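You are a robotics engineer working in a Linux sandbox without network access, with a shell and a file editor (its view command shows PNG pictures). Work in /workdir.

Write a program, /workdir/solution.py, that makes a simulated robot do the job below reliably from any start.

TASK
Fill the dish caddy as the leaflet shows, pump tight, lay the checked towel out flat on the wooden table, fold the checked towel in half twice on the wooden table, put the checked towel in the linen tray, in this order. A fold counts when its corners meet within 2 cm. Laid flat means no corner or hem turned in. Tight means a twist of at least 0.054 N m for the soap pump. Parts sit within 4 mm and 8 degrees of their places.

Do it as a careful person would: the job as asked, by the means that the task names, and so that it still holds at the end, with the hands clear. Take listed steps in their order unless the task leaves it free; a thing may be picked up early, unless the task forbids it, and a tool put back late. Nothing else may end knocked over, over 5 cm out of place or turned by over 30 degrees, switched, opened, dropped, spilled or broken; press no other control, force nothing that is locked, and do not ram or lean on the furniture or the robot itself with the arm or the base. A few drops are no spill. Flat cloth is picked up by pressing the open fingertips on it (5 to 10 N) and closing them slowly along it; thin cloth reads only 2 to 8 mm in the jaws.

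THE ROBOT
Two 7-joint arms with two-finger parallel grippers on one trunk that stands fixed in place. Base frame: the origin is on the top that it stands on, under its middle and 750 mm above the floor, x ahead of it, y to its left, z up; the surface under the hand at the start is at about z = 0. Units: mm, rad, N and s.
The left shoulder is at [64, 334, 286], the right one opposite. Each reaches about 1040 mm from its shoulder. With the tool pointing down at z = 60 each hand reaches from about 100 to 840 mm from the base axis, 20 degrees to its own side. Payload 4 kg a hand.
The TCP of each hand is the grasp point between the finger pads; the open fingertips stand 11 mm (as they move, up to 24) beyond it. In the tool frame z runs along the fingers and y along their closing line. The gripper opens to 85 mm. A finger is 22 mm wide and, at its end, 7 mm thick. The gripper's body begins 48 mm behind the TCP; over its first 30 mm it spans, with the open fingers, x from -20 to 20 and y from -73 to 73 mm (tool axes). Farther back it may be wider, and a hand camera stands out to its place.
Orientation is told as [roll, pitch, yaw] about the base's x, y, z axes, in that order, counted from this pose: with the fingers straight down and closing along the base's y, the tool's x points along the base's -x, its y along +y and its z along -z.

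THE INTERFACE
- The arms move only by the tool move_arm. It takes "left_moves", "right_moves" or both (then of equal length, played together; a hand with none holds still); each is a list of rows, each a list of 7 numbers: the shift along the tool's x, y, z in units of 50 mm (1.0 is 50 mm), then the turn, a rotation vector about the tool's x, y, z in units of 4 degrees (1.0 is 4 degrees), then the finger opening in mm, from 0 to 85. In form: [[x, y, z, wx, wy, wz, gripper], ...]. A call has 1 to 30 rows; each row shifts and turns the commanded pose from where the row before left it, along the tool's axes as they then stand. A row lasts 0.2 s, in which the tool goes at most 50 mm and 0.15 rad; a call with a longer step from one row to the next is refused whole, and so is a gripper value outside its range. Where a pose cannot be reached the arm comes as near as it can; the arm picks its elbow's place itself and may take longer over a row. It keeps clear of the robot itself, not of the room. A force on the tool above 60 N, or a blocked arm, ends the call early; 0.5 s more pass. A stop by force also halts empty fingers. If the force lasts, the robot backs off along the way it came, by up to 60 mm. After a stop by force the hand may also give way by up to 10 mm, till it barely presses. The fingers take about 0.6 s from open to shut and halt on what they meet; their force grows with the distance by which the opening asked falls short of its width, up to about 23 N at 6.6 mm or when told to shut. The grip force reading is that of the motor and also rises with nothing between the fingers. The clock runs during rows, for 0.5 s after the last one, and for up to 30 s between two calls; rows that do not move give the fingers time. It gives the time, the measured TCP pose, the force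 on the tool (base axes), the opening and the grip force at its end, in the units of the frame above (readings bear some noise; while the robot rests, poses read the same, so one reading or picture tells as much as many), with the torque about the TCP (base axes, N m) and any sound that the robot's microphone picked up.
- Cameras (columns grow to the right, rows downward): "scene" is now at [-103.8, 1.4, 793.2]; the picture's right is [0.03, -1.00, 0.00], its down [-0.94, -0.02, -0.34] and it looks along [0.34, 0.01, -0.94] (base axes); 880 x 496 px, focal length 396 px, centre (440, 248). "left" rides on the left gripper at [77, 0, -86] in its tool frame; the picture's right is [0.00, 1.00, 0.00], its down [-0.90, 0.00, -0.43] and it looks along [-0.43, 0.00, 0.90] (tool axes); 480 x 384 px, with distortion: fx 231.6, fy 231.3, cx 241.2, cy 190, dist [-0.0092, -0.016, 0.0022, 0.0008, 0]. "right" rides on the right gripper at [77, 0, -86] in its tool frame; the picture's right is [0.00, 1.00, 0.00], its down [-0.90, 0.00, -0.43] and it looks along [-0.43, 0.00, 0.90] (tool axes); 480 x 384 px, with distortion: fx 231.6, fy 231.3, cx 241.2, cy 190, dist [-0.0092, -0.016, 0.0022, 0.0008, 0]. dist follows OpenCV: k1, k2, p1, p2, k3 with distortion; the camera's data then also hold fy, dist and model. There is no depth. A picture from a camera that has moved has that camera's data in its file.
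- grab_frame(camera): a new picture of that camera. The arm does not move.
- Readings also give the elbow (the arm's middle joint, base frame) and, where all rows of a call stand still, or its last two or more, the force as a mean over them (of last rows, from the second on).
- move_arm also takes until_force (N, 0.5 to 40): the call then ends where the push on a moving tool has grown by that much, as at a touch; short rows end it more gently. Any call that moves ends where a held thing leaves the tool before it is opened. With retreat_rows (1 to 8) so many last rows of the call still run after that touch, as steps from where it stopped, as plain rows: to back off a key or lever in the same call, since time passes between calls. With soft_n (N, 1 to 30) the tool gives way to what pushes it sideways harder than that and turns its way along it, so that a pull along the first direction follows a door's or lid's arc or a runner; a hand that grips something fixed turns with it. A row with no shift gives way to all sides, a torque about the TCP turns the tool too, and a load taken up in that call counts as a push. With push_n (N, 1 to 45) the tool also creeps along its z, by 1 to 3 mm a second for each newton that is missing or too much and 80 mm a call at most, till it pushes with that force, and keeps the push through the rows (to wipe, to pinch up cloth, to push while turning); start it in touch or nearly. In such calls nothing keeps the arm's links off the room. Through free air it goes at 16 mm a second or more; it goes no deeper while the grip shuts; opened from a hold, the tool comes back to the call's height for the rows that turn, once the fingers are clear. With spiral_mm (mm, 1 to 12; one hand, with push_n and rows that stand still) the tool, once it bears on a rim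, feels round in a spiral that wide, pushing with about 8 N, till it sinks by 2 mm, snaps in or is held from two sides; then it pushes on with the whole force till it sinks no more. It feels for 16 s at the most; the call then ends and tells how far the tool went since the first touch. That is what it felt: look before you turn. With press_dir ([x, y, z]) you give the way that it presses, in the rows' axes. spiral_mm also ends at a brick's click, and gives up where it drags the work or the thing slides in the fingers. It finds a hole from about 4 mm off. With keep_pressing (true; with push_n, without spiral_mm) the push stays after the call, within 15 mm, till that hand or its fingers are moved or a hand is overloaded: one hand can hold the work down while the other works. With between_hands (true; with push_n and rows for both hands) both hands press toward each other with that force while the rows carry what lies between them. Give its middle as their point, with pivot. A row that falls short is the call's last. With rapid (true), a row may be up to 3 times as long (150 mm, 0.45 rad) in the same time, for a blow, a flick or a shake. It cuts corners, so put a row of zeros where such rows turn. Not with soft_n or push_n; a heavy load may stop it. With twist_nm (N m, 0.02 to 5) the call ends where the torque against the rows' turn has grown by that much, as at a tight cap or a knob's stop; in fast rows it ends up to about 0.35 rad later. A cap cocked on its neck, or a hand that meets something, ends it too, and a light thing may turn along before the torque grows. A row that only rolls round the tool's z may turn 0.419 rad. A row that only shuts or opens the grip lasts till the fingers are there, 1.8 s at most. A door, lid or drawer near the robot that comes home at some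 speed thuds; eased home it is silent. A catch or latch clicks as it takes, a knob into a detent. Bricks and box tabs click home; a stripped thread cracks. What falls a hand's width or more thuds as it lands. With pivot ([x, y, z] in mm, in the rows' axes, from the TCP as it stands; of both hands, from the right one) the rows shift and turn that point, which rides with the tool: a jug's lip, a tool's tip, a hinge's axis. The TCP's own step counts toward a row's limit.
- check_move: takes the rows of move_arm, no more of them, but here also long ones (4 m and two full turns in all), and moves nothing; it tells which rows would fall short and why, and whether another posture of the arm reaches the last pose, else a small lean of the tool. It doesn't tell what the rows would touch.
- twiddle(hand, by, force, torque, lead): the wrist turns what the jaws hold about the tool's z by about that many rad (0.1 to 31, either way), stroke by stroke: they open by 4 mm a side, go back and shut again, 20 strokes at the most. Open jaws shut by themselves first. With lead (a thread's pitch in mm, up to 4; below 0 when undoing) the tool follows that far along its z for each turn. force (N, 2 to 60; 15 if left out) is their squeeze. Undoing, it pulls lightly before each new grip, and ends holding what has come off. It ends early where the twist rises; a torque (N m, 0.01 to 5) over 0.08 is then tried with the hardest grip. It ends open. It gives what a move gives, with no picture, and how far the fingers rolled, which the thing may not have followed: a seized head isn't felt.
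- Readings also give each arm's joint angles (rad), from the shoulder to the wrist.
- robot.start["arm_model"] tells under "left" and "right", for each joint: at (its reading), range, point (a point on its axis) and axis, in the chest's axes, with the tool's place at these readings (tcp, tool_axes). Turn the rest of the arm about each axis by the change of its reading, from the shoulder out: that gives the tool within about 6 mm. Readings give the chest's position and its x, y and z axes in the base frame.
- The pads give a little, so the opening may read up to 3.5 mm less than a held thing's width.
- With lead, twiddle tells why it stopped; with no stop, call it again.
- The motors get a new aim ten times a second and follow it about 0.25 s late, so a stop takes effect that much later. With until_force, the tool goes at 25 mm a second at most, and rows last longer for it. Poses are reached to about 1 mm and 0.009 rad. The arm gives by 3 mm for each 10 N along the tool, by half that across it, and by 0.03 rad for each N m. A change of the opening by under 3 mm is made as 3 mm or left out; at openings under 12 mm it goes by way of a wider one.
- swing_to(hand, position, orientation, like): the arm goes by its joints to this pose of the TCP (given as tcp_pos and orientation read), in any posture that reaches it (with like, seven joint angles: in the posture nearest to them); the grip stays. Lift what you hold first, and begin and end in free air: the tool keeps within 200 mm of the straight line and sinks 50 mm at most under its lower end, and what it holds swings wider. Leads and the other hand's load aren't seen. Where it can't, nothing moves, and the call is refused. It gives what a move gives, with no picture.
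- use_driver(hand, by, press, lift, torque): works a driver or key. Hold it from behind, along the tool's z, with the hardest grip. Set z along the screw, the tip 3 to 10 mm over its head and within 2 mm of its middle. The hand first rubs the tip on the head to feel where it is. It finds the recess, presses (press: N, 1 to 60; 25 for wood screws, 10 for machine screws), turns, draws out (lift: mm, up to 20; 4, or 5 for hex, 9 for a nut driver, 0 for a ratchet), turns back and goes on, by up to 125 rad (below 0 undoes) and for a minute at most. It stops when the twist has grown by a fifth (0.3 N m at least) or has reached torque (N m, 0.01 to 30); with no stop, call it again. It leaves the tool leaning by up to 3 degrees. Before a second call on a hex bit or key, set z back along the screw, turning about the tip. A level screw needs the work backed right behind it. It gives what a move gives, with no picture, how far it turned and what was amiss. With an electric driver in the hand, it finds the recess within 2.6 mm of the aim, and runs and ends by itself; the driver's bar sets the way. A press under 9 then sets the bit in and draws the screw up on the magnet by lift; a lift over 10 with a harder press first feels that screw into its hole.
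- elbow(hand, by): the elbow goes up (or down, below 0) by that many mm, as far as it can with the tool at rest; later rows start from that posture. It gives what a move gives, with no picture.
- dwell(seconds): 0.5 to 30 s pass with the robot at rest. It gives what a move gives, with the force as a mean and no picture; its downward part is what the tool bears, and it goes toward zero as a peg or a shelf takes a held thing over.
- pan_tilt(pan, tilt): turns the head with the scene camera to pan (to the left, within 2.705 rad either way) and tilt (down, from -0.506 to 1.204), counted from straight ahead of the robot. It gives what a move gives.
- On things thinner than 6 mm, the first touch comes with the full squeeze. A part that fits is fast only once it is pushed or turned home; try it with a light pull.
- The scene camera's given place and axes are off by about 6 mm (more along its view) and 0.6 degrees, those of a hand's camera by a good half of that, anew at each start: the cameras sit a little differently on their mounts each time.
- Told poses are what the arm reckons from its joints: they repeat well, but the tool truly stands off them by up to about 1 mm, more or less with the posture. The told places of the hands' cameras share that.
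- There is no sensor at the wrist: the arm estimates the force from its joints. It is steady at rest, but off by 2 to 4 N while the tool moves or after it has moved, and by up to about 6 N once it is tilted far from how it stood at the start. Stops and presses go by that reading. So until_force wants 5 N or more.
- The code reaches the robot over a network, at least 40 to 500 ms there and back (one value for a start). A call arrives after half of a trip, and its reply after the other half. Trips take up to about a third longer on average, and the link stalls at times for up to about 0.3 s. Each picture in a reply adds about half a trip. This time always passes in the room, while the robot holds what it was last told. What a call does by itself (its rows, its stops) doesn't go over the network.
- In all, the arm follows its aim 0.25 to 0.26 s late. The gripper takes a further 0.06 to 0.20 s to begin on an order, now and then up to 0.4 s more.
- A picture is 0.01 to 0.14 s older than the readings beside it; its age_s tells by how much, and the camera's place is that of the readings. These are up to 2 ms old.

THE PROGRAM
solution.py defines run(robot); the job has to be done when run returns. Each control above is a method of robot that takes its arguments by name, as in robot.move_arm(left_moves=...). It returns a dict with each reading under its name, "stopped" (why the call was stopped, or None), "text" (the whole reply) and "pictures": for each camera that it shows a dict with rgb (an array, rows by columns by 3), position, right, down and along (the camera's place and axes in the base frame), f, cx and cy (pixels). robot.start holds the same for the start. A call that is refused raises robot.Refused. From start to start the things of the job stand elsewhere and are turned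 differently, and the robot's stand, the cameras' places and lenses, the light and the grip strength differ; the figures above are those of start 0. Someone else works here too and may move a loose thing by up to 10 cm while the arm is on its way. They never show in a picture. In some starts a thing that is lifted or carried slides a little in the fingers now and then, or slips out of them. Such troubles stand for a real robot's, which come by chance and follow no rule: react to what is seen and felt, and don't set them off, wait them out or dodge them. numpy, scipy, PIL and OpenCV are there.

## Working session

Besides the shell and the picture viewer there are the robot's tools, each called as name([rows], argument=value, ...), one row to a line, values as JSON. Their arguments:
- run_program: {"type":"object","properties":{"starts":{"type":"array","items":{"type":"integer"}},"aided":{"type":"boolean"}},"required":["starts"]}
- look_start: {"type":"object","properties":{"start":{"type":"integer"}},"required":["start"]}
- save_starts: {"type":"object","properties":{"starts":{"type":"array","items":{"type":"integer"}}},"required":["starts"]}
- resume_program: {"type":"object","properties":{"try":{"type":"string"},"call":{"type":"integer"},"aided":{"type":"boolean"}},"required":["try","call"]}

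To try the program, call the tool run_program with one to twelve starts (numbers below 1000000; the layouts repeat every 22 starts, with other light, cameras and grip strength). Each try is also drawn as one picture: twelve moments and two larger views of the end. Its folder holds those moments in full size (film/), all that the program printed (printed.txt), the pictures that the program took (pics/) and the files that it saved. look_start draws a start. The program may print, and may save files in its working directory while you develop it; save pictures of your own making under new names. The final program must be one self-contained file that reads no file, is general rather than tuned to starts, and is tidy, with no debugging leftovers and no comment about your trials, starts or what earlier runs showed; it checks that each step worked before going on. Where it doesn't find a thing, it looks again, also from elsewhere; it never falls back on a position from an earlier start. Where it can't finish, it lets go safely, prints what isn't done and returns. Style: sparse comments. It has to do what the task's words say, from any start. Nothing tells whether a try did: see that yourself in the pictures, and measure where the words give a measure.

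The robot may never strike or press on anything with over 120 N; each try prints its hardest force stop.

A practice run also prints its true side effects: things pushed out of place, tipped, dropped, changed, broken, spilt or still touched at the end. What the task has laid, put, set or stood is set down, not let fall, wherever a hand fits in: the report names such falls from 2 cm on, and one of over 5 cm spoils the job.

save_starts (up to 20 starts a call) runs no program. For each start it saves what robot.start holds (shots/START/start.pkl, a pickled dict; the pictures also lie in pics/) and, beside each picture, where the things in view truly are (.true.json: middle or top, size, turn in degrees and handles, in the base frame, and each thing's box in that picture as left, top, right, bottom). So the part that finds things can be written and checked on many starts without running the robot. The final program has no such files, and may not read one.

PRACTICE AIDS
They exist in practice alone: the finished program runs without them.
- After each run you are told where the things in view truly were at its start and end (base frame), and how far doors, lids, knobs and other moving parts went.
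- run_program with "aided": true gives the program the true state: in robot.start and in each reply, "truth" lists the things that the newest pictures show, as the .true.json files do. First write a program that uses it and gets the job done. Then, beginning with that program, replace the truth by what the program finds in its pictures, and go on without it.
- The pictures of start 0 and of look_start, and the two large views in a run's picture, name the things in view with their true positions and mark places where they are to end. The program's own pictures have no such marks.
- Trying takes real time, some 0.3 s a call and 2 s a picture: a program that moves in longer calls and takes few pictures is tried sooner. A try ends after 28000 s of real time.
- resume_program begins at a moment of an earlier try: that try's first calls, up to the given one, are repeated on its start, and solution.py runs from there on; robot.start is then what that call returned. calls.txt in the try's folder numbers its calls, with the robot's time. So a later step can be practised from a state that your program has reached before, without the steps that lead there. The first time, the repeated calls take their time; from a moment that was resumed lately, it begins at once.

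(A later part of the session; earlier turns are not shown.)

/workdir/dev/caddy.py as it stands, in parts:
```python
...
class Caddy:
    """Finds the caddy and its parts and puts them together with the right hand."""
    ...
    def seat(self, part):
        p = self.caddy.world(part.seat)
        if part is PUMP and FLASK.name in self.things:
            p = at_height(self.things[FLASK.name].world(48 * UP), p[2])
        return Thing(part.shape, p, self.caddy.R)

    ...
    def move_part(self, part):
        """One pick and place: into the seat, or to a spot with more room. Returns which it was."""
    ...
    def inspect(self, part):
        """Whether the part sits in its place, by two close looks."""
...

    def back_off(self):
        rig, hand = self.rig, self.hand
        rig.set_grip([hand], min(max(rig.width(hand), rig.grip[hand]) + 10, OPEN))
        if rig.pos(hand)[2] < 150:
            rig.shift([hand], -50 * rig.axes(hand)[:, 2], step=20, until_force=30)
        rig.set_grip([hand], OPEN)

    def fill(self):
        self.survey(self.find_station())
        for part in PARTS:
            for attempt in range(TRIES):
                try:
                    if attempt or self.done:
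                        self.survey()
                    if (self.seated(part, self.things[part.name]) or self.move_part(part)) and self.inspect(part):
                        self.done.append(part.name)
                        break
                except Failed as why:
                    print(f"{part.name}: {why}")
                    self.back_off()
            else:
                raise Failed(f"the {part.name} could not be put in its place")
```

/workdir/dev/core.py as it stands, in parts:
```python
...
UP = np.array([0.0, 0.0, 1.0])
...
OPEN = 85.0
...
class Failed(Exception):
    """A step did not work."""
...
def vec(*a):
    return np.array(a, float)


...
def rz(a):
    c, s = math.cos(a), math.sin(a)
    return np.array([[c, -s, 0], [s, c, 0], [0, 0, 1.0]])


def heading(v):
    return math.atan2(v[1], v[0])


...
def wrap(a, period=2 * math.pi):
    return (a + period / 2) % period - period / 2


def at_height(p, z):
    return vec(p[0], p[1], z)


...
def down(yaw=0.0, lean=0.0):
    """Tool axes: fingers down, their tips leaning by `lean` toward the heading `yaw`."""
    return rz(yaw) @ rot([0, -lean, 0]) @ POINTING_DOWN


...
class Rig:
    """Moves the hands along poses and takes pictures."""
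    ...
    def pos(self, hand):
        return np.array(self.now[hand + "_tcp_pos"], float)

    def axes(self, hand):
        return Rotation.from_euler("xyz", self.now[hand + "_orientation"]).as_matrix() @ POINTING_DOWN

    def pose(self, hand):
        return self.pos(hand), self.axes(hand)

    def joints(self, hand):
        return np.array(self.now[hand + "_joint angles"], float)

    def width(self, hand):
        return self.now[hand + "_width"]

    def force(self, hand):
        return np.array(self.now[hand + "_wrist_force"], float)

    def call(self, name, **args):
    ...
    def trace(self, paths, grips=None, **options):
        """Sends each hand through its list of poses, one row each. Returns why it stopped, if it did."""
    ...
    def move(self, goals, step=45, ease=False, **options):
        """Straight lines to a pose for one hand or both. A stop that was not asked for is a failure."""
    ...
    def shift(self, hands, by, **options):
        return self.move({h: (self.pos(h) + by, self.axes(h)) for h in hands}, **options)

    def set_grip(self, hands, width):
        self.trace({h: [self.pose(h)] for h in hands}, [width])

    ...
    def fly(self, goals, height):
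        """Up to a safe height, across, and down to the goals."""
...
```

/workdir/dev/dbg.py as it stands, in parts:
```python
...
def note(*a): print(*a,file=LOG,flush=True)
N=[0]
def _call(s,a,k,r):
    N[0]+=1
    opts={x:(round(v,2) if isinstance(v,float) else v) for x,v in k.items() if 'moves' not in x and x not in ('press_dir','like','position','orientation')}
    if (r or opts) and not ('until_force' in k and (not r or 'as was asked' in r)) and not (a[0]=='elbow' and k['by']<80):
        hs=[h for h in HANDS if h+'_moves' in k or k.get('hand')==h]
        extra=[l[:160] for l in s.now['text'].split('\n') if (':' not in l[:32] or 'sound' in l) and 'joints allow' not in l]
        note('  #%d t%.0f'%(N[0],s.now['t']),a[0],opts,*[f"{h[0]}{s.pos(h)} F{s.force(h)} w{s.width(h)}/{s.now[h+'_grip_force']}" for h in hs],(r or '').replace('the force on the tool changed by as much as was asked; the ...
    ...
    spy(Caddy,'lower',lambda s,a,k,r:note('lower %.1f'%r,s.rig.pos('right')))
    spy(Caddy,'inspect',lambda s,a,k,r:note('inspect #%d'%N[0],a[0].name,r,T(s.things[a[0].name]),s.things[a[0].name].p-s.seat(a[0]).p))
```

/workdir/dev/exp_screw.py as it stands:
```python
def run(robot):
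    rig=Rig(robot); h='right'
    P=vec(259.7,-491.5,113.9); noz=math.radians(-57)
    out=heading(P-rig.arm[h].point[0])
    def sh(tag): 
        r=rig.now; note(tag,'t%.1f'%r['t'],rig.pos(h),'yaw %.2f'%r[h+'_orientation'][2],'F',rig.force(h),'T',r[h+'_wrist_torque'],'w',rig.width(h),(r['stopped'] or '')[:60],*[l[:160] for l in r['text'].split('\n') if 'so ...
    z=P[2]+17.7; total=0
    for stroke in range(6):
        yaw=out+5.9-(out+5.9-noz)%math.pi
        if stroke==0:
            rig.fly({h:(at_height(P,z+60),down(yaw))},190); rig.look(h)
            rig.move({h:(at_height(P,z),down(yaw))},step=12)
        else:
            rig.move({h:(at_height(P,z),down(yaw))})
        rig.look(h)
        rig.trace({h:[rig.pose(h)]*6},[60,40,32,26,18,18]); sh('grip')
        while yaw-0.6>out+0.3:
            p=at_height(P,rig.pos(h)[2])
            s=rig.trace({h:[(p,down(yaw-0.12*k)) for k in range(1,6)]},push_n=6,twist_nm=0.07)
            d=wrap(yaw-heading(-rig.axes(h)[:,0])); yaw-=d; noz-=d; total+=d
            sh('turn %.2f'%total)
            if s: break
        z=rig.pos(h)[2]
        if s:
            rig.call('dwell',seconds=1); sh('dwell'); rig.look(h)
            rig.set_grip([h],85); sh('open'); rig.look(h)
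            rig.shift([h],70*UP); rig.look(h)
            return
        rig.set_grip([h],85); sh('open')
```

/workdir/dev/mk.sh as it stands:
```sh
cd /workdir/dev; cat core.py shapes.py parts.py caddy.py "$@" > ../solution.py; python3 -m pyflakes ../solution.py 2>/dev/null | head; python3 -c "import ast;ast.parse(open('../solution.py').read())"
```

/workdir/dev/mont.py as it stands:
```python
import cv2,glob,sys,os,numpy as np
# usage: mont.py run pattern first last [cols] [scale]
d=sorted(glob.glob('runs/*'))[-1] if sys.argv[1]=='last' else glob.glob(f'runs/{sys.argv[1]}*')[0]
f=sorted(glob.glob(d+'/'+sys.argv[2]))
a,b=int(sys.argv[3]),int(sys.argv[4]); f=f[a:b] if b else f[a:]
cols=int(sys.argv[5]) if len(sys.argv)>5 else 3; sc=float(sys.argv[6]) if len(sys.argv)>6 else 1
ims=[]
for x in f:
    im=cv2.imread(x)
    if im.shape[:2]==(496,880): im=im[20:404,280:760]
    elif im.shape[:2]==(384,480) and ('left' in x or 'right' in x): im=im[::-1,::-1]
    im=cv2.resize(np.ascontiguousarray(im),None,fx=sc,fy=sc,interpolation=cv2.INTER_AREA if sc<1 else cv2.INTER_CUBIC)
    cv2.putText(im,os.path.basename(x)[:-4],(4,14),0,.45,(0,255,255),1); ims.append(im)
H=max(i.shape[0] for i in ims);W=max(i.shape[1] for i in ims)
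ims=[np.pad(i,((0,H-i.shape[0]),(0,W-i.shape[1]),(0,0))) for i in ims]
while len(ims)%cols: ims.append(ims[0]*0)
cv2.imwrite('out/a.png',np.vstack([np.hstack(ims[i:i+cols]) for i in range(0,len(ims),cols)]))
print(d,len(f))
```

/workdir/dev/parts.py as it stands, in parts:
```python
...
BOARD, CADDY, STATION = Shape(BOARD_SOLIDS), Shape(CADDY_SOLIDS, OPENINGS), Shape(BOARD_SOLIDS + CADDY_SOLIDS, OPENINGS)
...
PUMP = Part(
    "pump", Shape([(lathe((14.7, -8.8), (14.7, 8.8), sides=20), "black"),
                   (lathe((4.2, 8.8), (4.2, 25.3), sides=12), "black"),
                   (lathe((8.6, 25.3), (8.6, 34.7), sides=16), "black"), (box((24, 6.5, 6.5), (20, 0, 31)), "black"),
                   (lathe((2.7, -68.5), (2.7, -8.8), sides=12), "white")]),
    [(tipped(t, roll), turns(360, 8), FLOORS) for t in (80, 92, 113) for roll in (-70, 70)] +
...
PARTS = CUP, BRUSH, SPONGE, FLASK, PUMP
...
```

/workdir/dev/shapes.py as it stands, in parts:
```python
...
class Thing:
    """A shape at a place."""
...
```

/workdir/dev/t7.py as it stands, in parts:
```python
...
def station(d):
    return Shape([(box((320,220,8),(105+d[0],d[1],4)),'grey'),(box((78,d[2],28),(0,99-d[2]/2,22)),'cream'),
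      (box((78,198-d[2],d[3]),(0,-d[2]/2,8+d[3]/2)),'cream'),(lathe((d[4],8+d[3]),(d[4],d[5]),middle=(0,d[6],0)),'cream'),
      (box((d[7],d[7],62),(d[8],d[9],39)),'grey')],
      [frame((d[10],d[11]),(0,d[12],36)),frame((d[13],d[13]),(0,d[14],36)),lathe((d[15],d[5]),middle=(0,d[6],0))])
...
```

resume_program(try="019_start1", call=166, aided=true)

```text
start 1: the program ran to its end; ended at 290 s after 12 calls; force stops 0; side effects: none; picture: runs/020_start1/film.png
truly, at the start (base frame, mm): drip cup middle [511.0, -626.0, 23.0], turned 0.0 degrees; palm brush middle [338.0, -488.0, 41.0], turned -78.0 degrees; dish sponge middle [444.0, -470.0, 34.0], turned -78.0 degrees; soap flask middle [536.0, -430.0, 53.0], turned 66.0 degrees; soap pump middle [405.0, -580.0, 20.0], turned 25.0 degrees; checked towel middle [367.0, -182.0, 20.0], its own corners [[379.0, -284.0, 1.0], [458.0, -228.0, 6.0], [250.0, -95.0, 1.0], [249.0, -77.0, 16.0]], 22% lying open; wooden table top [165.0, -230.0, 0.0], turned -90.0 degrees; towel tray top [357.0, 117.0, 4.0], turned 93.0 degrees; caddy leaflet middle [-2.0, -645.0, 133.0], turned 97.0 degrees; dish caddy middle [260.0, -560.0, 22.0], turned 90.0 degrees; linen tray middle [357.0, 117.0, 14.0], turned 93.0 degrees; caddy board middle [365.0, -560.0, 35.0], turned 90.0 degrees
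truly, at the end (base frame, mm): drip cup middle [259.0, -625.0, 29.0], turned 0.0 degrees; palm brush middle [261.0, -624.0, 51.0], turned -82.0 degrees; dish sponge middle [259.0, -565.0, 40.0], turned -90.0 degrees; soap flask middle [260.0, -492.0, 63.0], turned 91.0 degrees; soap pump middle [262.0, -500.0, 96.0], turned 11.0 degrees; checked towel middle [367.0, -182.0, 20.0], its own corners [[379.0, -284.0, 1.0], [458.0, -228.0, 6.0], [250.0, -95.0, 1.0], [249.0, -77.0, 16.0]], 22% lying open; wooden table top [165.0, -230.0, 0.0], turned -90.0 degrees; towel tray top [357.0, 117.0, 4.0], turned 93.0 degrees; dish caddy middle [260.0, -560.0, 22.0], turned 90.0 degrees; caddy board middle [365.0, -560.0, 35.0], turned 90.0 degrees; caddy leaflet middle [-2.0, -645.0, 133.0], turned 97.0 degrees; linen tray middle [357.0, 117.0, 14.0], turned 93.0 degrees
```

```bash
cd /workdir; cat runs/020_start1/log.txt; python3 dev/mont.py last 'pics/*_right.png' 0 0 3 0.9
```

```text
grip t283.4 [ 259.  -491.6  132. ] yaw 2.14 F [ 1.2 -0.5  0.5] T [-0.19, 0.34, 0.09] w 30.0 
  #6 t285 move_arm {'push_n': 6, 'twist_nm': 0.07} r[ 259.5 -491.5  131.2] F[-0.3 -0.3  0.4] w30.0/21.1 stopped in row 5 (right hand): the torque grew by the amount asked; the commanded pose is now the measured one
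turn 0.40 t284.9 [ 259.5 -491.5  131.2] yaw 1.75 F [-0.3 -0.3  0.4] T [-0.17, 0.1, 0.2] w 30.0 stopped in row 5 (right hand): the torque grew by the amount
  #7 t287 dwell {'seconds': 1} 
dwell t286.6 [ 259.6 -491.5  131.2] yaw 1.75 F [-0.4 -0.4  0.3] T [-0.17, 0.11, 0.21] w 30.0 
open t288.2 [ 259.6 -491.5  131.1] yaw 1.74 F [ 1.4 -0.6  0.1] T [-0.08, 0.23, 0.19] w 84.8 
runs/020_start1 6
```

View /workdir/out/a.png

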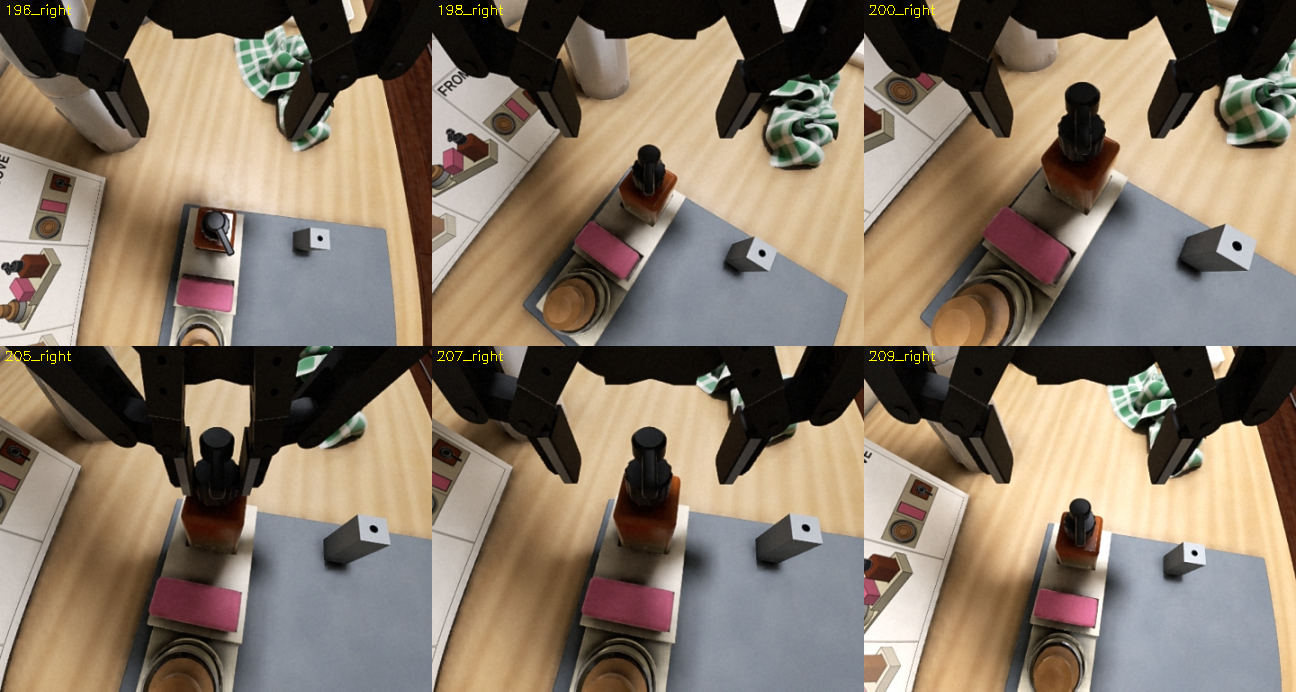

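```bash
cd /workdir; sed -i 's/twist_nm=0.07/twist_nm=0.25/' dev/exp_screw.py; sed -i "s/if (r or opts) and not/if (r or (opts and 'twist_nm' not in opts)) and not/" dev/dbg.py; sh dev/mk.sh dbg.py exp_screw.py
```

```text
(no output)
```

resume_program(try="019_start1", call=166, aided=true)

```text
start 1: the program ran to its end; ended at 292 s after 13 calls; force stops 0; side effects: none; picture: runs/021_start1/film.png
truly, at the start (base frame, mm): drip cup middle [511.0, -626.0, 23.0], turned 0.0 degrees; palm brush middle [338.0, -488.0, 41.0], turned -78.0 degrees; dish sponge middle [444.0, -470.0, 34.0], turned -78.0 degrees; soap flask middle [536.0, -430.0, 53.0], turned 66.0 degrees; soap pump middle [405.0, -580.0, 20.0], turned 25.0 degrees; checked towel middle [367.0, -182.0, 20.0], its own corners [[379.0, -284.0, 1.0], [458.0, -228.0, 6.0], [250.0, -95.0, 1.0], [249.0, -77.0, 16.0]], 22% lying open; wooden table top [165.0, -230.0, 0.0], turned -90.0 degrees; towel tray top [357.0, 117.0, 4.0], turned 93.0 degrees; caddy leaflet middle [-2.0, -645.0, 133.0], turned 97.0 degrees; dish caddy middle [260.0, -560.0, 22.0], turned 90.0 degrees; linen tray middle [357.0, 117.0, 14.0], turned 93.0 degrees; caddy board middle [365.0, -560.0, 35.0], turned 90.0 degrees
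truly, at the end (base frame, mm): drip cup middle [259.0, -625.0, 29.0], turned 0.0 degrees; palm brush middle [261.0, -624.0, 51.0], turned -82.0 degrees; dish sponge middle [259.0, -565.0, 40.0], turned -90.0 degrees; soap flask middle [261.0, -492.0, 63.0], turned 91.0 degrees; soap pump middle [257.0, -499.0, 96.0], turned -26.0 degrees; checked towel middle [367.0, -182.0, 20.0], its own corners [[379.0, -284.0, 1.0], [458.0, -228.0, 6.0], [250.0, -95.0, 1.0], [249.0, -77.0, 16.0]], 22% lying open; wooden table top [165.0, -230.0, 0.0], turned -90.0 degrees; towel tray top [357.0, 117.0, 4.0], turned 93.0 degrees; dish caddy middle [260.0, -560.0, 22.0], turned 90.0 degrees; caddy board middle [365.0, -560.0, 35.0], turned 90.0 degrees; caddy leaflet middle [-2.0, -645.0, 133.0], turned 97.0 degrees; linen tray middle [357.0, 117.0, 14.0], turned 93.0 degrees
```

```bash
cd /workdir; cat runs/021_start1/log.txt
```

```text
grip t284.2 [ 259.9 -490.7  132.6] yaw 2.15 F [ 0.  -0.6  2.3] T [-0.02, -0.09, 0.11] w 30.0 
turn 0.61 t285.8 [ 259.9 -491.2  132.3] yaw 1.54 F [ 0.9 -0.8  5.4] T [-0.02, 0.0, 0.07] w 30.0 
  #7 t288 move_arm {'push_n': 6, 'twist_nm': 0.25} r[ 260.  -491.2  132.2] F[ 0.4 -0.7  0.2] w30.0/21.4 stopped in row 5 (right hand): the torque grew by the amount asked; the commanded pose is now the measured one
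turn 1.03 t287.5 [ 260.  -491.2  132.2] yaw 1.12 F [ 0.4 -0.7  0.2] T [-0.2, 0.24, 0.07] w 30.0 stopped in row 5 (right hand): the torque grew by the amount
  #8 t289 dwell {'seconds': 1} 
dwell t289.1 [ 259.9 -491.4  132. ] yaw 1.12 F [ 0.4 -0.7 -0.2] T [-0.21, 0.24, 0.07] w 30.0 
open t290.7 [ 260.  -491.4  131.9] yaw 1.12 F [ 0.8 -1.1 -0.7] T [-0.19, 0.23, 0.08] w 84.8 
```

```bash
cd /workdir; cat > dev/exp_screw.py <<'E'
def run(robot):
    rig=Rig(robot); h='right'
    P=vec(259.7,-491.5,113.9); noz=math.radians(-57)
    out=heading(P-rig.arm[h].point[0])
    def sh(tag): 
        r=rig.now; note(tag,'t%.1f'%r['t'],rig.pos(h),'yaw %.2f'%r[h+'_orientation'][2],'F',rig.force(h),'T',r[h+'_wrist_torque'],'w',rig.width(h),(r['stopped'] or '')[:60],*[l[:160] for l in r['text'].split('\n') if 'sound' in l])
    def tr():
        r=robot.grab_frame(camera=h)
        t={t['name']:t for t in r['truth']}
        note([(k,t[k].get('centre'),t[k].get('turn') or t[k].get('yaw_deg')) for k in ('soap pump','soap flask','dish caddy') if k in t]); return t
    z=P[2]+17.7; total=0
    yaw=out+5.9-(out+5.9-noz)%math.pi
    rig.fly({h:(at_height(P,z+60),down(yaw))},190)
    rig.move({h:(at_height(P,z),down(yaw))},step=12)
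    note(tr()['soap pump'])
    rig.set_grip([h],40)
    for by in (0.6,1.0):
        rig.call('twiddle',hand=h,by=by,lead=3.0,torque=0.07,force=15); sh('tw'); note([l for l in rig.now['text'].split('\n') if not l.startswith(('left','right','chest','head'))]); note(list(rig.now))
        tr()
E
sh dev/mk.sh dbg.py exp_screw.py
```

```text
(no output)
```

resume_program(try="019_start1", call=166, aided=true)

```text
start 1: the program ran to its end; ended at 295 s after 8 calls; force stops 0; side effects: none; picture: runs/022_start1/film.png
truly, at the start (base frame, mm): drip cup middle [511.0, -626.0, 23.0], turned 0.0 degrees; palm brush middle [338.0, -488.0, 41.0], turned -78.0 degrees; dish sponge middle [444.0, -470.0, 34.0], turned -78.0 degrees; soap flask middle [536.0, -430.0, 53.0], turned 66.0 degrees; soap pump middle [405.0, -580.0, 20.0], turned 25.0 degrees; checked towel middle [367.0, -182.0, 20.0], its own corners [[379.0, -284.0, 1.0], [458.0, -228.0, 6.0], [250.0, -95.0, 1.0], [249.0, -77.0, 16.0]], 22% lying open; wooden table top [165.0, -230.0, 0.0], turned -90.0 degrees; towel tray top [357.0, 117.0, 4.0], turned 93.0 degrees; caddy leaflet middle [-2.0, -645.0, 133.0], turned 97.0 degrees; dish caddy middle [260.0, -560.0, 22.0], turned 90.0 degrees; linen tray middle [357.0, 117.0, 14.0], turned 93.0 degrees; caddy board middle [365.0, -560.0, 35.0], turned 90.0 degrees
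truly, at the end (base frame, mm): drip cup middle [259.0, -625.0, 29.0], turned 0.0 degrees; palm brush middle [261.0, -624.0, 51.0], turned -82.0 degrees; dish sponge middle [259.0, -565.0, 40.0], turned -90.0 degrees; soap flask middle [261.0, -492.0, 63.0], turned 89.0 degrees; soap pump middle [253.0, -496.0, 95.0], turned -58.0 degrees; checked towel middle [367.0, -182.0, 20.0], its own corners [[379.0, -284.0, 1.0], [458.0, -228.0, 6.0], [250.0, -95.0, 1.0], [249.0, -77.0, 16.0]], 22% lying open; wooden table top [165.0, -230.0, 0.0], turned -90.0 degrees; towel tray top [357.0, 117.0, 4.0], turned 93.0 degrees; dish caddy middle [260.0, -560.0, 22.0], turned 90.0 degrees; caddy board middle [365.0, -560.0, 35.0], turned 90.0 degrees; caddy leaflet middle [-2.0, -645.0, 133.0], turned 97.0 degrees; linen tray middle [357.0, 117.0, 14.0], turned 93.0 degrees
```

```bash
cd /workdir; cat runs/022_start1/log.txt
```

```text
[('soap pump', [266.0, -498.0, 96.0], None), ('soap flask', [261.0, -491.0, 63.0], None), ('dish caddy', [260.0, -560.0, 22.0], None)]
{'name': 'soap pump', 'centre': [266.0, -498.0, 96.0], 'size': [30.0, 47.0, 104.0], 'yaw': 33.0, 'tilt': 0, 'foot_top_z': [44.0, 148.0]}
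  #4 t288 twiddle {'hand': 'right', 'by': 0.6, 'lead': 3.0, 'torque': 0.07, 'force': 15} r[ 259.4 -491.1  131.8] F[-0.3 -1.   0.4] w45.2/0.1 
tw t288.2 [ 259.4 -491.1  131.8] yaw 1.55 F [-0.3 -1.   0.4] T [-0.09, -0.01, 0.18] w 45.2 
['t: 288.2', 'fingers rolled: 0.593', 'strokes: 1']
['stopped', 'text', 't', 'left_tcp_pos', 'left_orientation', 'left_wrist_force', 'left_mean force', 'left_wrist_torque', 'left_width', 'left_grip_force', 'left_joint angles', 'left_elbow', 'right_tcp_pos', 'right_orientation', 'right_wrist_force', 'right_mean force', 'right_wrist_torque', 'right_width', 'right_grip_force', 'right_joint angles', 'right_elbow', 'chest position', 'chest axes', 'head pan, tilt', 'fingers rolled', 'strokes', 'truth', 'pictures']
[('soap pump', [261.0, -500.0, 96.0], None), ('soap flask', [261.0, -491.0, 63.0], None), ('dish caddy', [260.0, -560.0, 22.0], None)]
  #5 t294 twiddle {'hand': 'right', 'by': 1.0, 'lead': 3.0, 'torque': 0.07, 'force': 15} r[ 259.8 -490.9  131.3] F[0.9 0.2 0.1] w45.2/0.1 
tw t294.5 [ 259.8 -490.9  131.3] yaw 0.55 F [0.9 0.2 0.1] T [-0.24, 0.13, 0.06] w 45.2 
['t: 294.5', 'fingers rolled: 0.995', 'strokes: 1']
['stopped', 'text', 't', 'left_tcp_pos', 'left_orientation', 'left_wrist_force', 'left_mean force', 'left_wrist_torque', 'left_width', 'left_grip_force', 'left_joint angles', 'left_elbow', 'right_tcp_pos', 'right_orientation', 'right_wrist_force', 'right_mean force', 'right_wrist_torque', 'right_width', 'right_grip_force', 'right_joint angles', 'right_elbow', 'chest position', 'chest axes', 'head pan, tilt', 'fingers rolled', 'strokes', 'truth', 'pictures']
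[('soap pump', [253.0, -496.0, 95.0], None), ('soap flask', [261.0, -492.0, 63.0], None), ('dish caddy', [260.0, -560.0, 22.0], None)]
```

```bash
cd /workdir; cat > dev/exp_screw.py <<'E'
def run(robot):
    rig=Rig(robot); h='right'
    P=vec(259.7,-491.5,113.9); noz=math.radians(-57)
    out=heading(P-rig.arm[h].point[0])
    def sh(tag): 
        r=rig.now; note(tag,'t%.1f'%r['t'],rig.pos(h),'yaw %.2f'%r[h+'_orientation'][2],'q7',rig.joints(h)[6],'w',rig.width(h),(r['stopped'] or '')[:200],[l for l in rig.now['text'].split('\n') if not l.startswith(('left','right','chest','head','t:'))])
    def tr():
        r=robot.grab_frame(camera=h)
        t={t['name']:t for t in r['truth']}
        note([(t[k].get('centre'),t[k].get('yaw'),t[k].get('foot_top_z')) for k in ('soap pump','soap flask','dish caddy') if k in t]); return t
    z=P[2]+17.7; total=0
    for k in range(8):
        yaw=out+6.0-(out+6.0-noz)%math.pi
        if k==0: rig.fly({h:(at_height(P,z+60),down(yaw))},190)
        rig.move({h:(at_height(P,z),down(yaw))},step=12)
        rig.set_grip([h],40)
        by=(1.57,2.2,3.0)[min(k,2)]
        by=min(by,yaw-out-0.2)
        rig.call('twiddle',hand=h,by=by,lead=3.0,torque=0.07,force=15); sh('tw')
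        rolled=rig.now['fingers rolled']; text=rig.now['text']; z=rig.pos(h)[2]
        noz=math.radians(tr()['soap pump']['yaw']-90)
        rig.set_grip([h],85)
        if rolled<by-0.2: break
    rig.shift([h],70*UP); tr()
E
sed -i "s/(opts and 'twist_nm' not in opts)/(opts and 'twist_nm' not in opts and a[0]!='twiddle')/" dev/dbg.py
sh dev/mk.sh dbg.py exp_screw.py
```

```text
(no output)
```

resume_program(try="019_start1", call=166, aided=true)

```text
start 1: the program ran to its end; ended at 368 s after 28 calls; force stops 0; side effects: none; picture: runs/023_start1/film.png
truly, at the start (base frame, mm): drip cup middle [511.0, -626.0, 23.0], turned 0.0 degrees; palm brush middle [338.0, -488.0, 41.0], turned -78.0 degrees; dish sponge middle [444.0, -470.0, 34.0], turned -78.0 degrees; soap flask middle [536.0, -430.0, 53.0], turned 66.0 degrees; soap pump middle [405.0, -580.0, 20.0], turned 25.0 degrees; checked towel middle [367.0, -182.0, 20.0], its own corners [[379.0, -284.0, 1.0], [458.0, -228.0, 6.0], [250.0, -95.0, 1.0], [249.0, -77.0, 16.0]], 22% lying open; wooden table top [165.0, -230.0, 0.0], turned -90.0 degrees; towel tray top [357.0, 117.0, 4.0], turned 93.0 degrees; caddy leaflet middle [-2.0, -645.0, 133.0], turned 97.0 degrees; dish caddy middle [260.0, -560.0, 22.0], turned 90.0 degrees; linen tray middle [357.0, 117.0, 14.0], turned 93.0 degrees; caddy board middle [365.0, -560.0, 35.0], turned 90.0 degrees
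truly, at the end (base frame, mm): drip cup middle [259.0, -625.0, 29.0], turned 0.0 degrees; palm brush middle [261.0, -623.0, 51.0], turned -82.0 degrees; dish sponge middle [259.0, -565.0, 40.0], turned -90.0 degrees; soap flask middle [260.0, -492.0, 63.0], turned 92.0 degrees; soap pump middle [265.0, -499.0, 90.0], turned 39.0 degrees; checked towel middle [367.0, -182.0, 20.0], its own corners [[379.0, -284.0, 1.0], [458.0, -228.0, 6.0], [250.0, -95.0, 1.0], [249.0, -77.0, 16.0]], 22% lying open; wooden table top [165.0, -230.0, 0.0], turned -90.0 degrees; towel tray top [357.0, 117.0, 4.0], turned 93.0 degrees; dish caddy middle [260.0, -560.0, 22.0], turned 90.0 degrees; caddy board middle [365.0, -560.0, 35.0], turned 90.0 degrees; caddy leaflet middle [-2.0, -645.0, 133.0], turned 97.0 degrees; linen tray middle [357.0, 117.0, 14.0], turned 93.0 degrees
```

```bash
cd /workdir; cat runs/023_start1/log.txt
```

```text
tw t293.9 [ 259.2 -491.   131.1] yaw -2.57 q7 1.419 w 45.2  ['fingers rolled: 1.571', 'strokes: 2']
[([253.0, -497.0, 95.0], -57.0, [43.0, 147.0]), ([260.0, -492.0, 63.0], 89.0, [14.0, 111.0]), ([260.0, -560.0, 22.0], 90.0, [8.0, 36.0])]
tw t305.6 [ 259.7 -491.7  130.1] yaw 1.51 q7 -0.627 w 45.2  ['fingers rolled: 2.199', 'strokes: 2']
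[([261.0, -483.0, 94.0], 177.0, [42.0, 146.0]), ([261.0, -492.0, 63.0], 90.0, [14.0, 111.0]), ([260.0, -560.0, 22.0], 90.0, [8.0, 36.0])]
tw t322.9 [ 259.  -491.4  128.7] yaw 1.66 q7 -0.567 w 45.2  ['fingers rolled: 3.002', 'strokes: 2']
[([260.0, -500.0, 93.0], 4.0, [41.0, 145.0]), ([259.0, -492.0, 63.0], 89.0, [14.0, 111.0]), ([260.0, -560.0, 22.0], 90.0, [8.0, 36.0])]
tw t340.1 [ 258.3 -491.6  127. ] yaw 1.78 q7 -0.457 w 45.2  ['fingers rolled: 3.002', 'strokes: 2']
[([258.0, -484.0, 91.0], -168.0, [39.0, 143.0]), ([260.0, -492.0, 63.0], 88.0, [14.0, 111.0]), ([260.0, -560.0, 22.0], 90.0, [8.0, 36.0])]
  #20 t365 twiddle {'hand': 'right', 'by': 3.0, 'lead': 3.0, 'torque': 0.07, 'force': 15} r[ 258.6 -491.4  125.3] F[-0.5 -0.2 -0.4] w45.2/0.1 the twist at the wrist rose to the torque asked for
tw t365.0 [ 258.6 -491.4  125.3] yaw -3.06 q7 0.827 w 45.2 the twist at the wrist rose to the torque asked for ['fingers rolled: 2.409', 'strokes: 3', 'stopped: the twist at the wrist rose to the torque asked for']
[([265.0, -499.0, 90.0], 39.0, [38.0, 142.0]), ([260.0, -492.0, 63.0], 92.0, [14.0, 111.0]), ([260.0, -560.0, 22.0], 90.0, [8.0, 36.0])]
[([265.0, -499.0, 90.0], 39.0, [38.0, 142.0]), ([260.0, -492.0, 63.0], 92.0, [14.0, 111.0]), ([260.0, -560.0, 22.0], 90.0, [8.0, 36.0])]
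```

```bash
cd /workdir; cat > dev/exp_screw.py <<'E'
def run(robot):
    rig=Rig(robot); h='right'
    P=vec(259.8,-487.8,114.2); noz=math.radians(-101)
    out=heading(P-rig.arm[h].point[0])
    def sh(tag): 
        r=rig.now; note(tag,'t%.1f'%r['t'],rig.pos(h),'yaw %.2f'%r[h+'_orientation'][2],'q7',rig.joints(h)[6],'w',rig.width(h),[l for l in rig.now['text'].split('\n') if not l.startswith(('left','right','chest','head','t:'))])
    def tr():
        r=robot.grab_frame(camera=h)
        t={t['name']:t for t in r['truth']}
        note([(t[k].get('centre'),t[k].get('yaw'),t[k].get('foot_top_z')) for k in ('soap pump','soap flask','dish caddy') if k in t]); return t
    z=P[2]+17.7; torques=[0.06,0.06,0.078,0.1,0.14,0.2,0.3]
    for k in range(14):
        yaw=out+6.0-(out+6.0-noz)%math.pi
        if k==0: rig.fly({h:(at_height(P,z+60),down(yaw))},190)
        rig.move({h:(at_height(P,z),down(yaw))},step=12)
        rig.set_grip([h],40)
        by=min(4.4,yaw-out-0.3)
        s=rig.call('twiddle',hand=h,by=by,lead=3.0,torque=torques[0],force=15); sh('tw %.2f from %.2f by %.2f'%(torques[0],wrap(yaw),by))
        z=rig.pos(h)[2]
        noz=math.radians(tr()['soap pump']['yaw']-90)
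        rig.set_grip([h],85)
        if s: torques.pop(0)
        if not torques: break
    rig.shift([h],70*UP); tr()
E
sed -i "s/if (r or (opts and 'twist_nm' not in opts and a\[0\]!='twiddle'))/if a[0]!='twiddle' and (r or (opts and 'twist_nm' not in opts))/" dev/dbg.py
sh dev/mk.sh dbg.py exp_screw.py
```

```text
(no output)
```

resume_program(try="019_start19", call=159, aided=true)

```text
start 19: the program ran to its end; ended at 414 s after 53 calls; force stops 0; side effects: none; picture: runs/024_start19/film.png
truly, at the start (base frame, mm): drip cup middle [522.0, -608.0, 23.0], turned -4.0 degrees; palm brush middle [443.0, -554.0, 41.0], turned -73.0 degrees; dish sponge middle [421.0, -676.0, 33.0], turned 145.0 degrees; soap flask middle [435.0, -387.0, 23.0], turned 18.0 degrees; soap pump middle [360.0, -456.0, 12.0], turned 174.0 degrees; checked towel middle [243.0, -218.0, 19.0], its own corners [[282.0, -324.0, 1.0], [339.0, -228.0, 6.0], [109.0, -164.0, 1.0], [119.0, -182.0, 2.0]], 24% lying open; wooden table top [165.0, -230.0, 0.0], turned -90.0 degrees; towel tray top [370.0, 95.0, 4.0], turned 81.0 degrees; caddy board middle [365.0, -560.0, 35.0], turned 90.0 degrees; dish caddy middle [260.0, -560.0, 22.0], turned 90.0 degrees; linen tray middle [370.0, 95.0, 14.0], turned 81.0 degrees; caddy leaflet middle [77.0, -668.0, 133.0], turned 86.0 degrees
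truly, at the end (base frame, mm): drip cup middle [214.0, -614.0, 29.0], turned -24.0 degrees; palm brush middle [216.0, -615.0, 51.0], turned -91.0 degrees; dish sponge middle [234.0, -555.0, 40.0], turned 69.0 degrees; soap flask middle [261.0, -490.0, 63.0], turned 70.0 degrees; soap pump middle [256.0, -497.0, 90.0], turned -31.0 degrees; checked towel middle [243.0, -218.0, 19.0], its own corners [[282.0, -324.0, 1.0], [339.0, -228.0, 6.0], [109.0, -164.0, 1.0], [119.0, -182.0, 2.0]], 24% lying open; wooden table top [165.0, -230.0, 0.0], turned -90.0 degrees; towel tray top [370.0, 95.0, 4.0], turned 81.0 degrees; dish caddy middle [236.0, -553.0, 22.0], turned 69.0 degrees; caddy board middle [365.0, -560.0, 35.0], turned 90.0 degrees; caddy leaflet middle [67.0, -665.0, 133.0], turned 88.0 degrees; linen tray middle [370.0, 95.0, 14.0], turned 81.0 degrees
```

```bash
cd /workdir; cat runs/024_start19/log.txt
```

```text
tw 0.06 from -1.76 by 4.40 t255.3 [ 257.9 -488.5  130. ] yaw 0.11 q7 -2.094 w 45.2 ['fingers rolled: 4.398', 'strokes: 2']
[([267.0, -488.0, 94.0], 97.0, [42.0, 146.0]), ([258.0, -489.0, 63.0], 90.0, [14.0, 111.0]), ([260.0, -558.0, 22.0], 90.0, [8.0, 36.0])]
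tw 0.06 from -3.02 by 3.63 t272.9 [ 258.6 -488.4  128.8] yaw -0.37 q7 -2.438 w 45.2 ['fingers rolled: 3.63', 'strokes: 2']
[([250.0, -486.0, 92.0], -111.0, [40.0, 144.0]), ([258.0, -489.0, 63.0], 90.0, [14.0, 111.0]), ([259.0, -558.0, 22.0], 90.0, [8.0, 36.0])]
tw 0.06 from 2.78 by 3.14 t289.9 [ 258.5 -488.3  127.3] yaw -0.37 q7 -2.409 w 45.2 ['fingers rolled: 3.142', 'strokes: 2']
[([266.0, -492.0, 91.0], 68.0, [39.0, 143.0]), ([258.0, -488.0, 63.0], 90.0, [14.0, 111.0]), ([259.0, -557.0, 22.0], 90.0, [8.0, 36.0])]
tw 0.06 from 2.76 by 3.13 t312.0 [ 259.6 -486.3  126.6] yaw 1.48 q7 -0.785 w 45.2 ['fingers rolled: 1.065', 'strokes: 3', 'stopped: the twist at the wrist rose to the torque asked for']
[([258.0, -498.0, 90.0], -7.0, [38.0, 142.0]), ([259.0, -490.0, 63.0], 92.0, [14.0, 111.0]), ([259.0, -557.0, 22.0], 90.0, [8.0, 36.0])]
tw 0.06 from -1.69 by 4.40 t331.7 [ 259.8 -487.7  126.9] yaw -1.89 q7 1.876 w 46.1 ['fingers rolled: 0.035', 'strokes: 2', 'stopped: the twist at the wrist rose to the torque asked for']
[([258.0, -498.0, 90.0], -9.0, [38.0, 142.0]), ([259.0, -489.0, 63.0], 92.0, [14.0, 111.0]), ([259.0, -557.0, 22.0], 90.0, [8.0, 36.0])]
tw 0.08 from -1.73 by 4.40 t347.2 [ 259.7 -488.1  126.7] yaw -1.89 q7 1.883 w 46.1 ['fingers rolled: 0.035', 'strokes: 2', 'stopped: the twist at the wrist rose to the torque asked for']
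[([258.0, -498.0, 90.0], -9.0, [38.0, 142.0]), ([259.0, -490.0, 63.0], 91.0, [14.0, 111.0]), ([259.0, -557.0, 22.0], 90.0, [8.0, 36.0])]
tw 0.10 from -1.73 by 4.40 t363.0 [ 259.7 -488.2  126.7] yaw -1.91 q7 1.876 w 45.5 ['fingers rolled: 0.035', 'strokes: 2', 'stopped: the twist at the wrist rose to the torque asked for']
[([258.0, -498.0, 90.0], -9.0, [38.0, 142.0]), ([259.0, -490.0, 63.0], 92.0, [14.0, 111.0]), ([259.0, -557.0, 22.0], 90.0, [8.0, 36.0])]
tw 0.14 from -1.73 by 4.40 t378.7 [ 259.6 -489.2  126.3] yaw -2.06 q7 1.738 w 45.5 ['fingers rolled: 0.157', 'strokes: 2', 'stopped: the twist at the wrist rose to the torque asked for']
[([258.0, -497.0, 90.0], -14.0, [38.0, 142.0]), ([259.0, -489.0, 63.0], 87.0, [14.0, 111.0]), ([259.0, -557.0, 22.0], 89.0, [8.0, 36.0])]
tw 0.20 from -1.82 by 4.40 t394.4 [ 259.9 -487.9  126.1] yaw -2.09 q7 1.702 w 45.5 ['fingers rolled: 0.035', 'strokes: 2', 'stopped: the twist at the wrist rose to the torque asked for']
[([258.0, -496.0, 90.0], -15.0, [38.0, 142.0]), ([260.0, -488.0, 63.0], 85.0, [14.0, 111.0]), ([255.0, -556.0, 22.0], 85.0, [8.0, 36.0])]
tw 0.30 from -1.83 by 4.40 t411.1 [ 260.8 -488.2  126.5] yaw -2.40 q7 1.417 w 45.5 ['fingers rolled: 0.314', 'strokes: 2', 'stopped: the twist at the wrist rose to the torque asked for']
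[([256.0, -497.0, 90.0], -31.0, [38.0, 142.0]), ([261.0, -490.0, 63.0], 70.0, [14.0, 111.0]), ([236.0, -553.0, 22.0], 69.0, [8.0, 36.0])]
[([256.0, -497.0, 90.0], -31.0, [38.0, 142.0]), ([261.0, -490.0, 63.0], 70.0, [14.0, 111.0]), ([236.0, -553.0, 22.0], 69.0, [8.0, 36.0])]
```

```bash
cd /workdir; python3 - <<'E'
s=open('dev/caddy.py').read()
s=s.replace('''    def back_off(self):
''','''    def screw(self):
        """Turns the pump back till its nozzle points ahead, then down its two turns of thread till it is tight."""
        rig, hand, pump = self.rig, self.hand, self.things[PUMP.name]
        lowest = heading(pump.p - self.arm.point[0]) + 0.3
        highest, nozzle = lowest + 5.7, heading(pump.R[:, 0])

        def roll_to(yaw):
            rig.move({hand: (at_height(pump.p, rig.pos(hand)[2]), down(yaw))})
            return yaw

        yaw = lowest + (nozzle - lowest) % math.pi
        rig.set_grip([hand], OPEN)
        rig.fly({hand: (pump.p + 75 * UP, down(yaw))}, 190)
        if rig.move({hand: (pump.p + 17.5 * UP, down(yaw))}, step=12, until_force=11):
            raise Failed("the fingers met something on the way to the collar")
        back = (heading(self.caddy.R[:, 0]) - nozzle) % (2 * math.pi) - 0.07
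        while back > 0.04 and pump.p[2] > self.seat(PUMP).p[2] - 2.5:
            if yaw > highest - 0.1:
                yaw = roll_to(yaw - math.pi)
            turn = min(back, highest - yaw)
            rig.trace({hand: [rig.pose(hand)] * 6}, [60, 40, 32, 26, 18, 18])
            yaw, back = roll_to(yaw + turn), back - turn
            rig.set_grip([hand], OPEN)
        turned, stops = 0.0, 0
        while stops < 2 and turned < 20:
            if yaw - 1 < lowest:
                rig.set_grip([hand], OPEN)
                yaw = roll_to(yaw + math.pi)
            stopped = rig.call("twiddle", hand=hand, by=0.5 if stops else 1.0, lead=3.0, torque=0.1 if stops else 0.078)
            rig.grip[hand] = rig.width(hand)
            if not 26 < rig.width(hand) < 55:
                raise Failed("the collar was not between the fingers")
            stops = stops + 1 if stopped and "twist" in stopped else 0
            turned += rig.now["fingers rolled"]
            yaw += wrap(heading(-rig.axes(hand)[:, 0]) - yaw)
        self.things[PUMP.name] = Thing(PUMP.shape, rig.pos(hand) - 17.5 * UP, rz(yaw))
        rig.set_grip([hand], OPEN)
        rig.shift([hand], 60 * UP)
        return stops >= 2 and self.inspect(PUMP) and self.things[PUMP.name].p[2] < self.seat(PUMP).p[2] - 3

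    def back_off(self):
''')
s=s.replace('''or self.move_part(part)) and self.inspect(part):
''','''or self.move_part(part)) and self.inspect(part) \\
                            and (part is not PUMP or self.screw()):
''')
open('dev/caddy.py','w').write(s)
s=open('dev/dbg.py').read()
s=s.replace("s.things[a[0].name].p-s.seat(a[0]).p))","s.things[a[0].name].p-s.seat(a[0]).p,'yaw %.0f'%math.degrees(heading(s.things[a[0].name].R[:,0])),'caddy',s.caddy.p,'%.1f'%math.degrees(heading(s.caddy.R[:,0]))))")
s=s.replace("    N[0]+=1\n","    N[0]+=1\n    if a[0]=='twiddle' and (r or s.now['strokes']>1): note('  tw',s.now['fingers rolled'],s.now['strokes'],s.pos('right'),r)\n")
open('dev/dbg.py','w').write(s)
E
cat > dev/exp_screw.py <<'E'
def run(robot):
    rig=Rig(robot); c=Caddy(rig)
    if abs(rig.now['t']-277)<5:
        c.station=Thing(STATION,(258.1,-559.6,0)); rig.offset['right']=vec(1.9,-0.3,-8.9,4.8,-5.2,-2.5); P,n=vec(259.7,-491.5,113.9),-57
    else:
        c.station=Thing(STATION,(259.9,-558.2,0)); rig.offset['right']=vec(-0.1,-0.7,-5.2,1.5,-0.9,3.3); P,n=vec(259.8,-487.8,114.5),-101
    c.caddy=Thing(CADDY,c.station.p)
    for part in PARTS[:4]: c.things[part.name]=c.seat(part); c.done.append(part.name)
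    c.things['pump']=Thing(PUMP.shape,P,rz(math.radians(n+20)))
    c.inspect(PUMP)
    note(c.screw())
E
sh dev/mk.sh dbg.py exp_screw.py
```

```text
(no output)
```

resume_program(try="019_start19", call=159, aided=true)

```text
start 19: the program ran to its end; ended at 394 s after 39 calls; force stops 0; side effects: none; picture: runs/025_start19/film.png
truly, at the start (base frame, mm): drip cup middle [522.0, -608.0, 23.0], turned -4.0 degrees; palm brush middle [443.0, -554.0, 41.0], turned -73.0 degrees; dish sponge middle [421.0, -676.0, 33.0], turned 145.0 degrees; soap flask middle [435.0, -387.0, 23.0], turned 18.0 degrees; soap pump middle [360.0, -456.0, 12.0], turned 174.0 degrees; checked towel middle [243.0, -218.0, 19.0], its own corners [[282.0, -324.0, 1.0], [339.0, -228.0, 6.0], [109.0, -164.0, 1.0], [119.0, -182.0, 2.0]], 24% lying open; wooden table top [165.0, -230.0, 0.0], turned -90.0 degrees; towel tray top [370.0, 95.0, 4.0], turned 81.0 degrees; caddy board middle [365.0, -560.0, 35.0], turned 90.0 degrees; dish caddy middle [260.0, -560.0, 22.0], turned 90.0 degrees; linen tray middle [370.0, 95.0, 14.0], turned 81.0 degrees; caddy leaflet middle [77.0, -668.0, 133.0], turned 86.0 degrees
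truly, at the end (base frame, mm): drip cup middle [383.0, -545.0, 29.0], turned 62.0 degrees; palm brush middle [384.0, -547.0, 51.0], turned -8.0 degrees; dish sponge middle [327.0, -521.0, 40.0], turned 155.0 degrees; soap flask middle [262.0, -491.0, 63.0], turned 157.0 degrees; soap pump middle [269.0, -496.0, 90.0], turned 56.0 degrees; checked towel middle [243.0, -218.0, 19.0], its own corners [[282.0, -324.0, 1.0], [339.0, -228.0, 6.0], [109.0, -164.0, 1.0], [119.0, -182.0, 2.0]], 24% lying open; wooden table top [165.0, -230.0, 0.0], turned -90.0 degrees; towel tray top [370.0, 95.0, 4.0], turned 81.0 degrees; dish caddy middle [324.0, -519.0, 22.0], turned 156.0 degrees; caddy board middle [365.0, -560.0, 35.0], turned 90.0 degrees; caddy leaflet middle [77.0, -668.0, 133.0], turned 86.0 degrees; linen tray middle [370.0, 95.0, 14.0], turned 81.0 degrees
```

```bash
cd /workdir; cat runs/025_start19/log.txt;  python3 dev/mont.py last 'pics/*_right.png' 0 0 3 0.9
```

```text
inspect #4 pump False [ 259.7 -487.8  114.6] t1 s0.24 [-0.2  2.5  0.6] yaw -125 caddy [ 259.9 -558.2    0. ] 0.0
  tw 0.367 2 [ 260.  -488.7  129.2] the twist at the wrist rose to the torque asked for
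  tw 0.14 2 [ 260.  -488.5  129. ] the twist at the wrist rose to the torque asked for
inspect #39 pump False [ 261.2 -489.2  111.2] t1 s0.19 [ 1.3  1.1 -2.8] yaw -64 caddy [ 259.9 -558.2    0. ] 0.0
False
runs/025_start19 5
```

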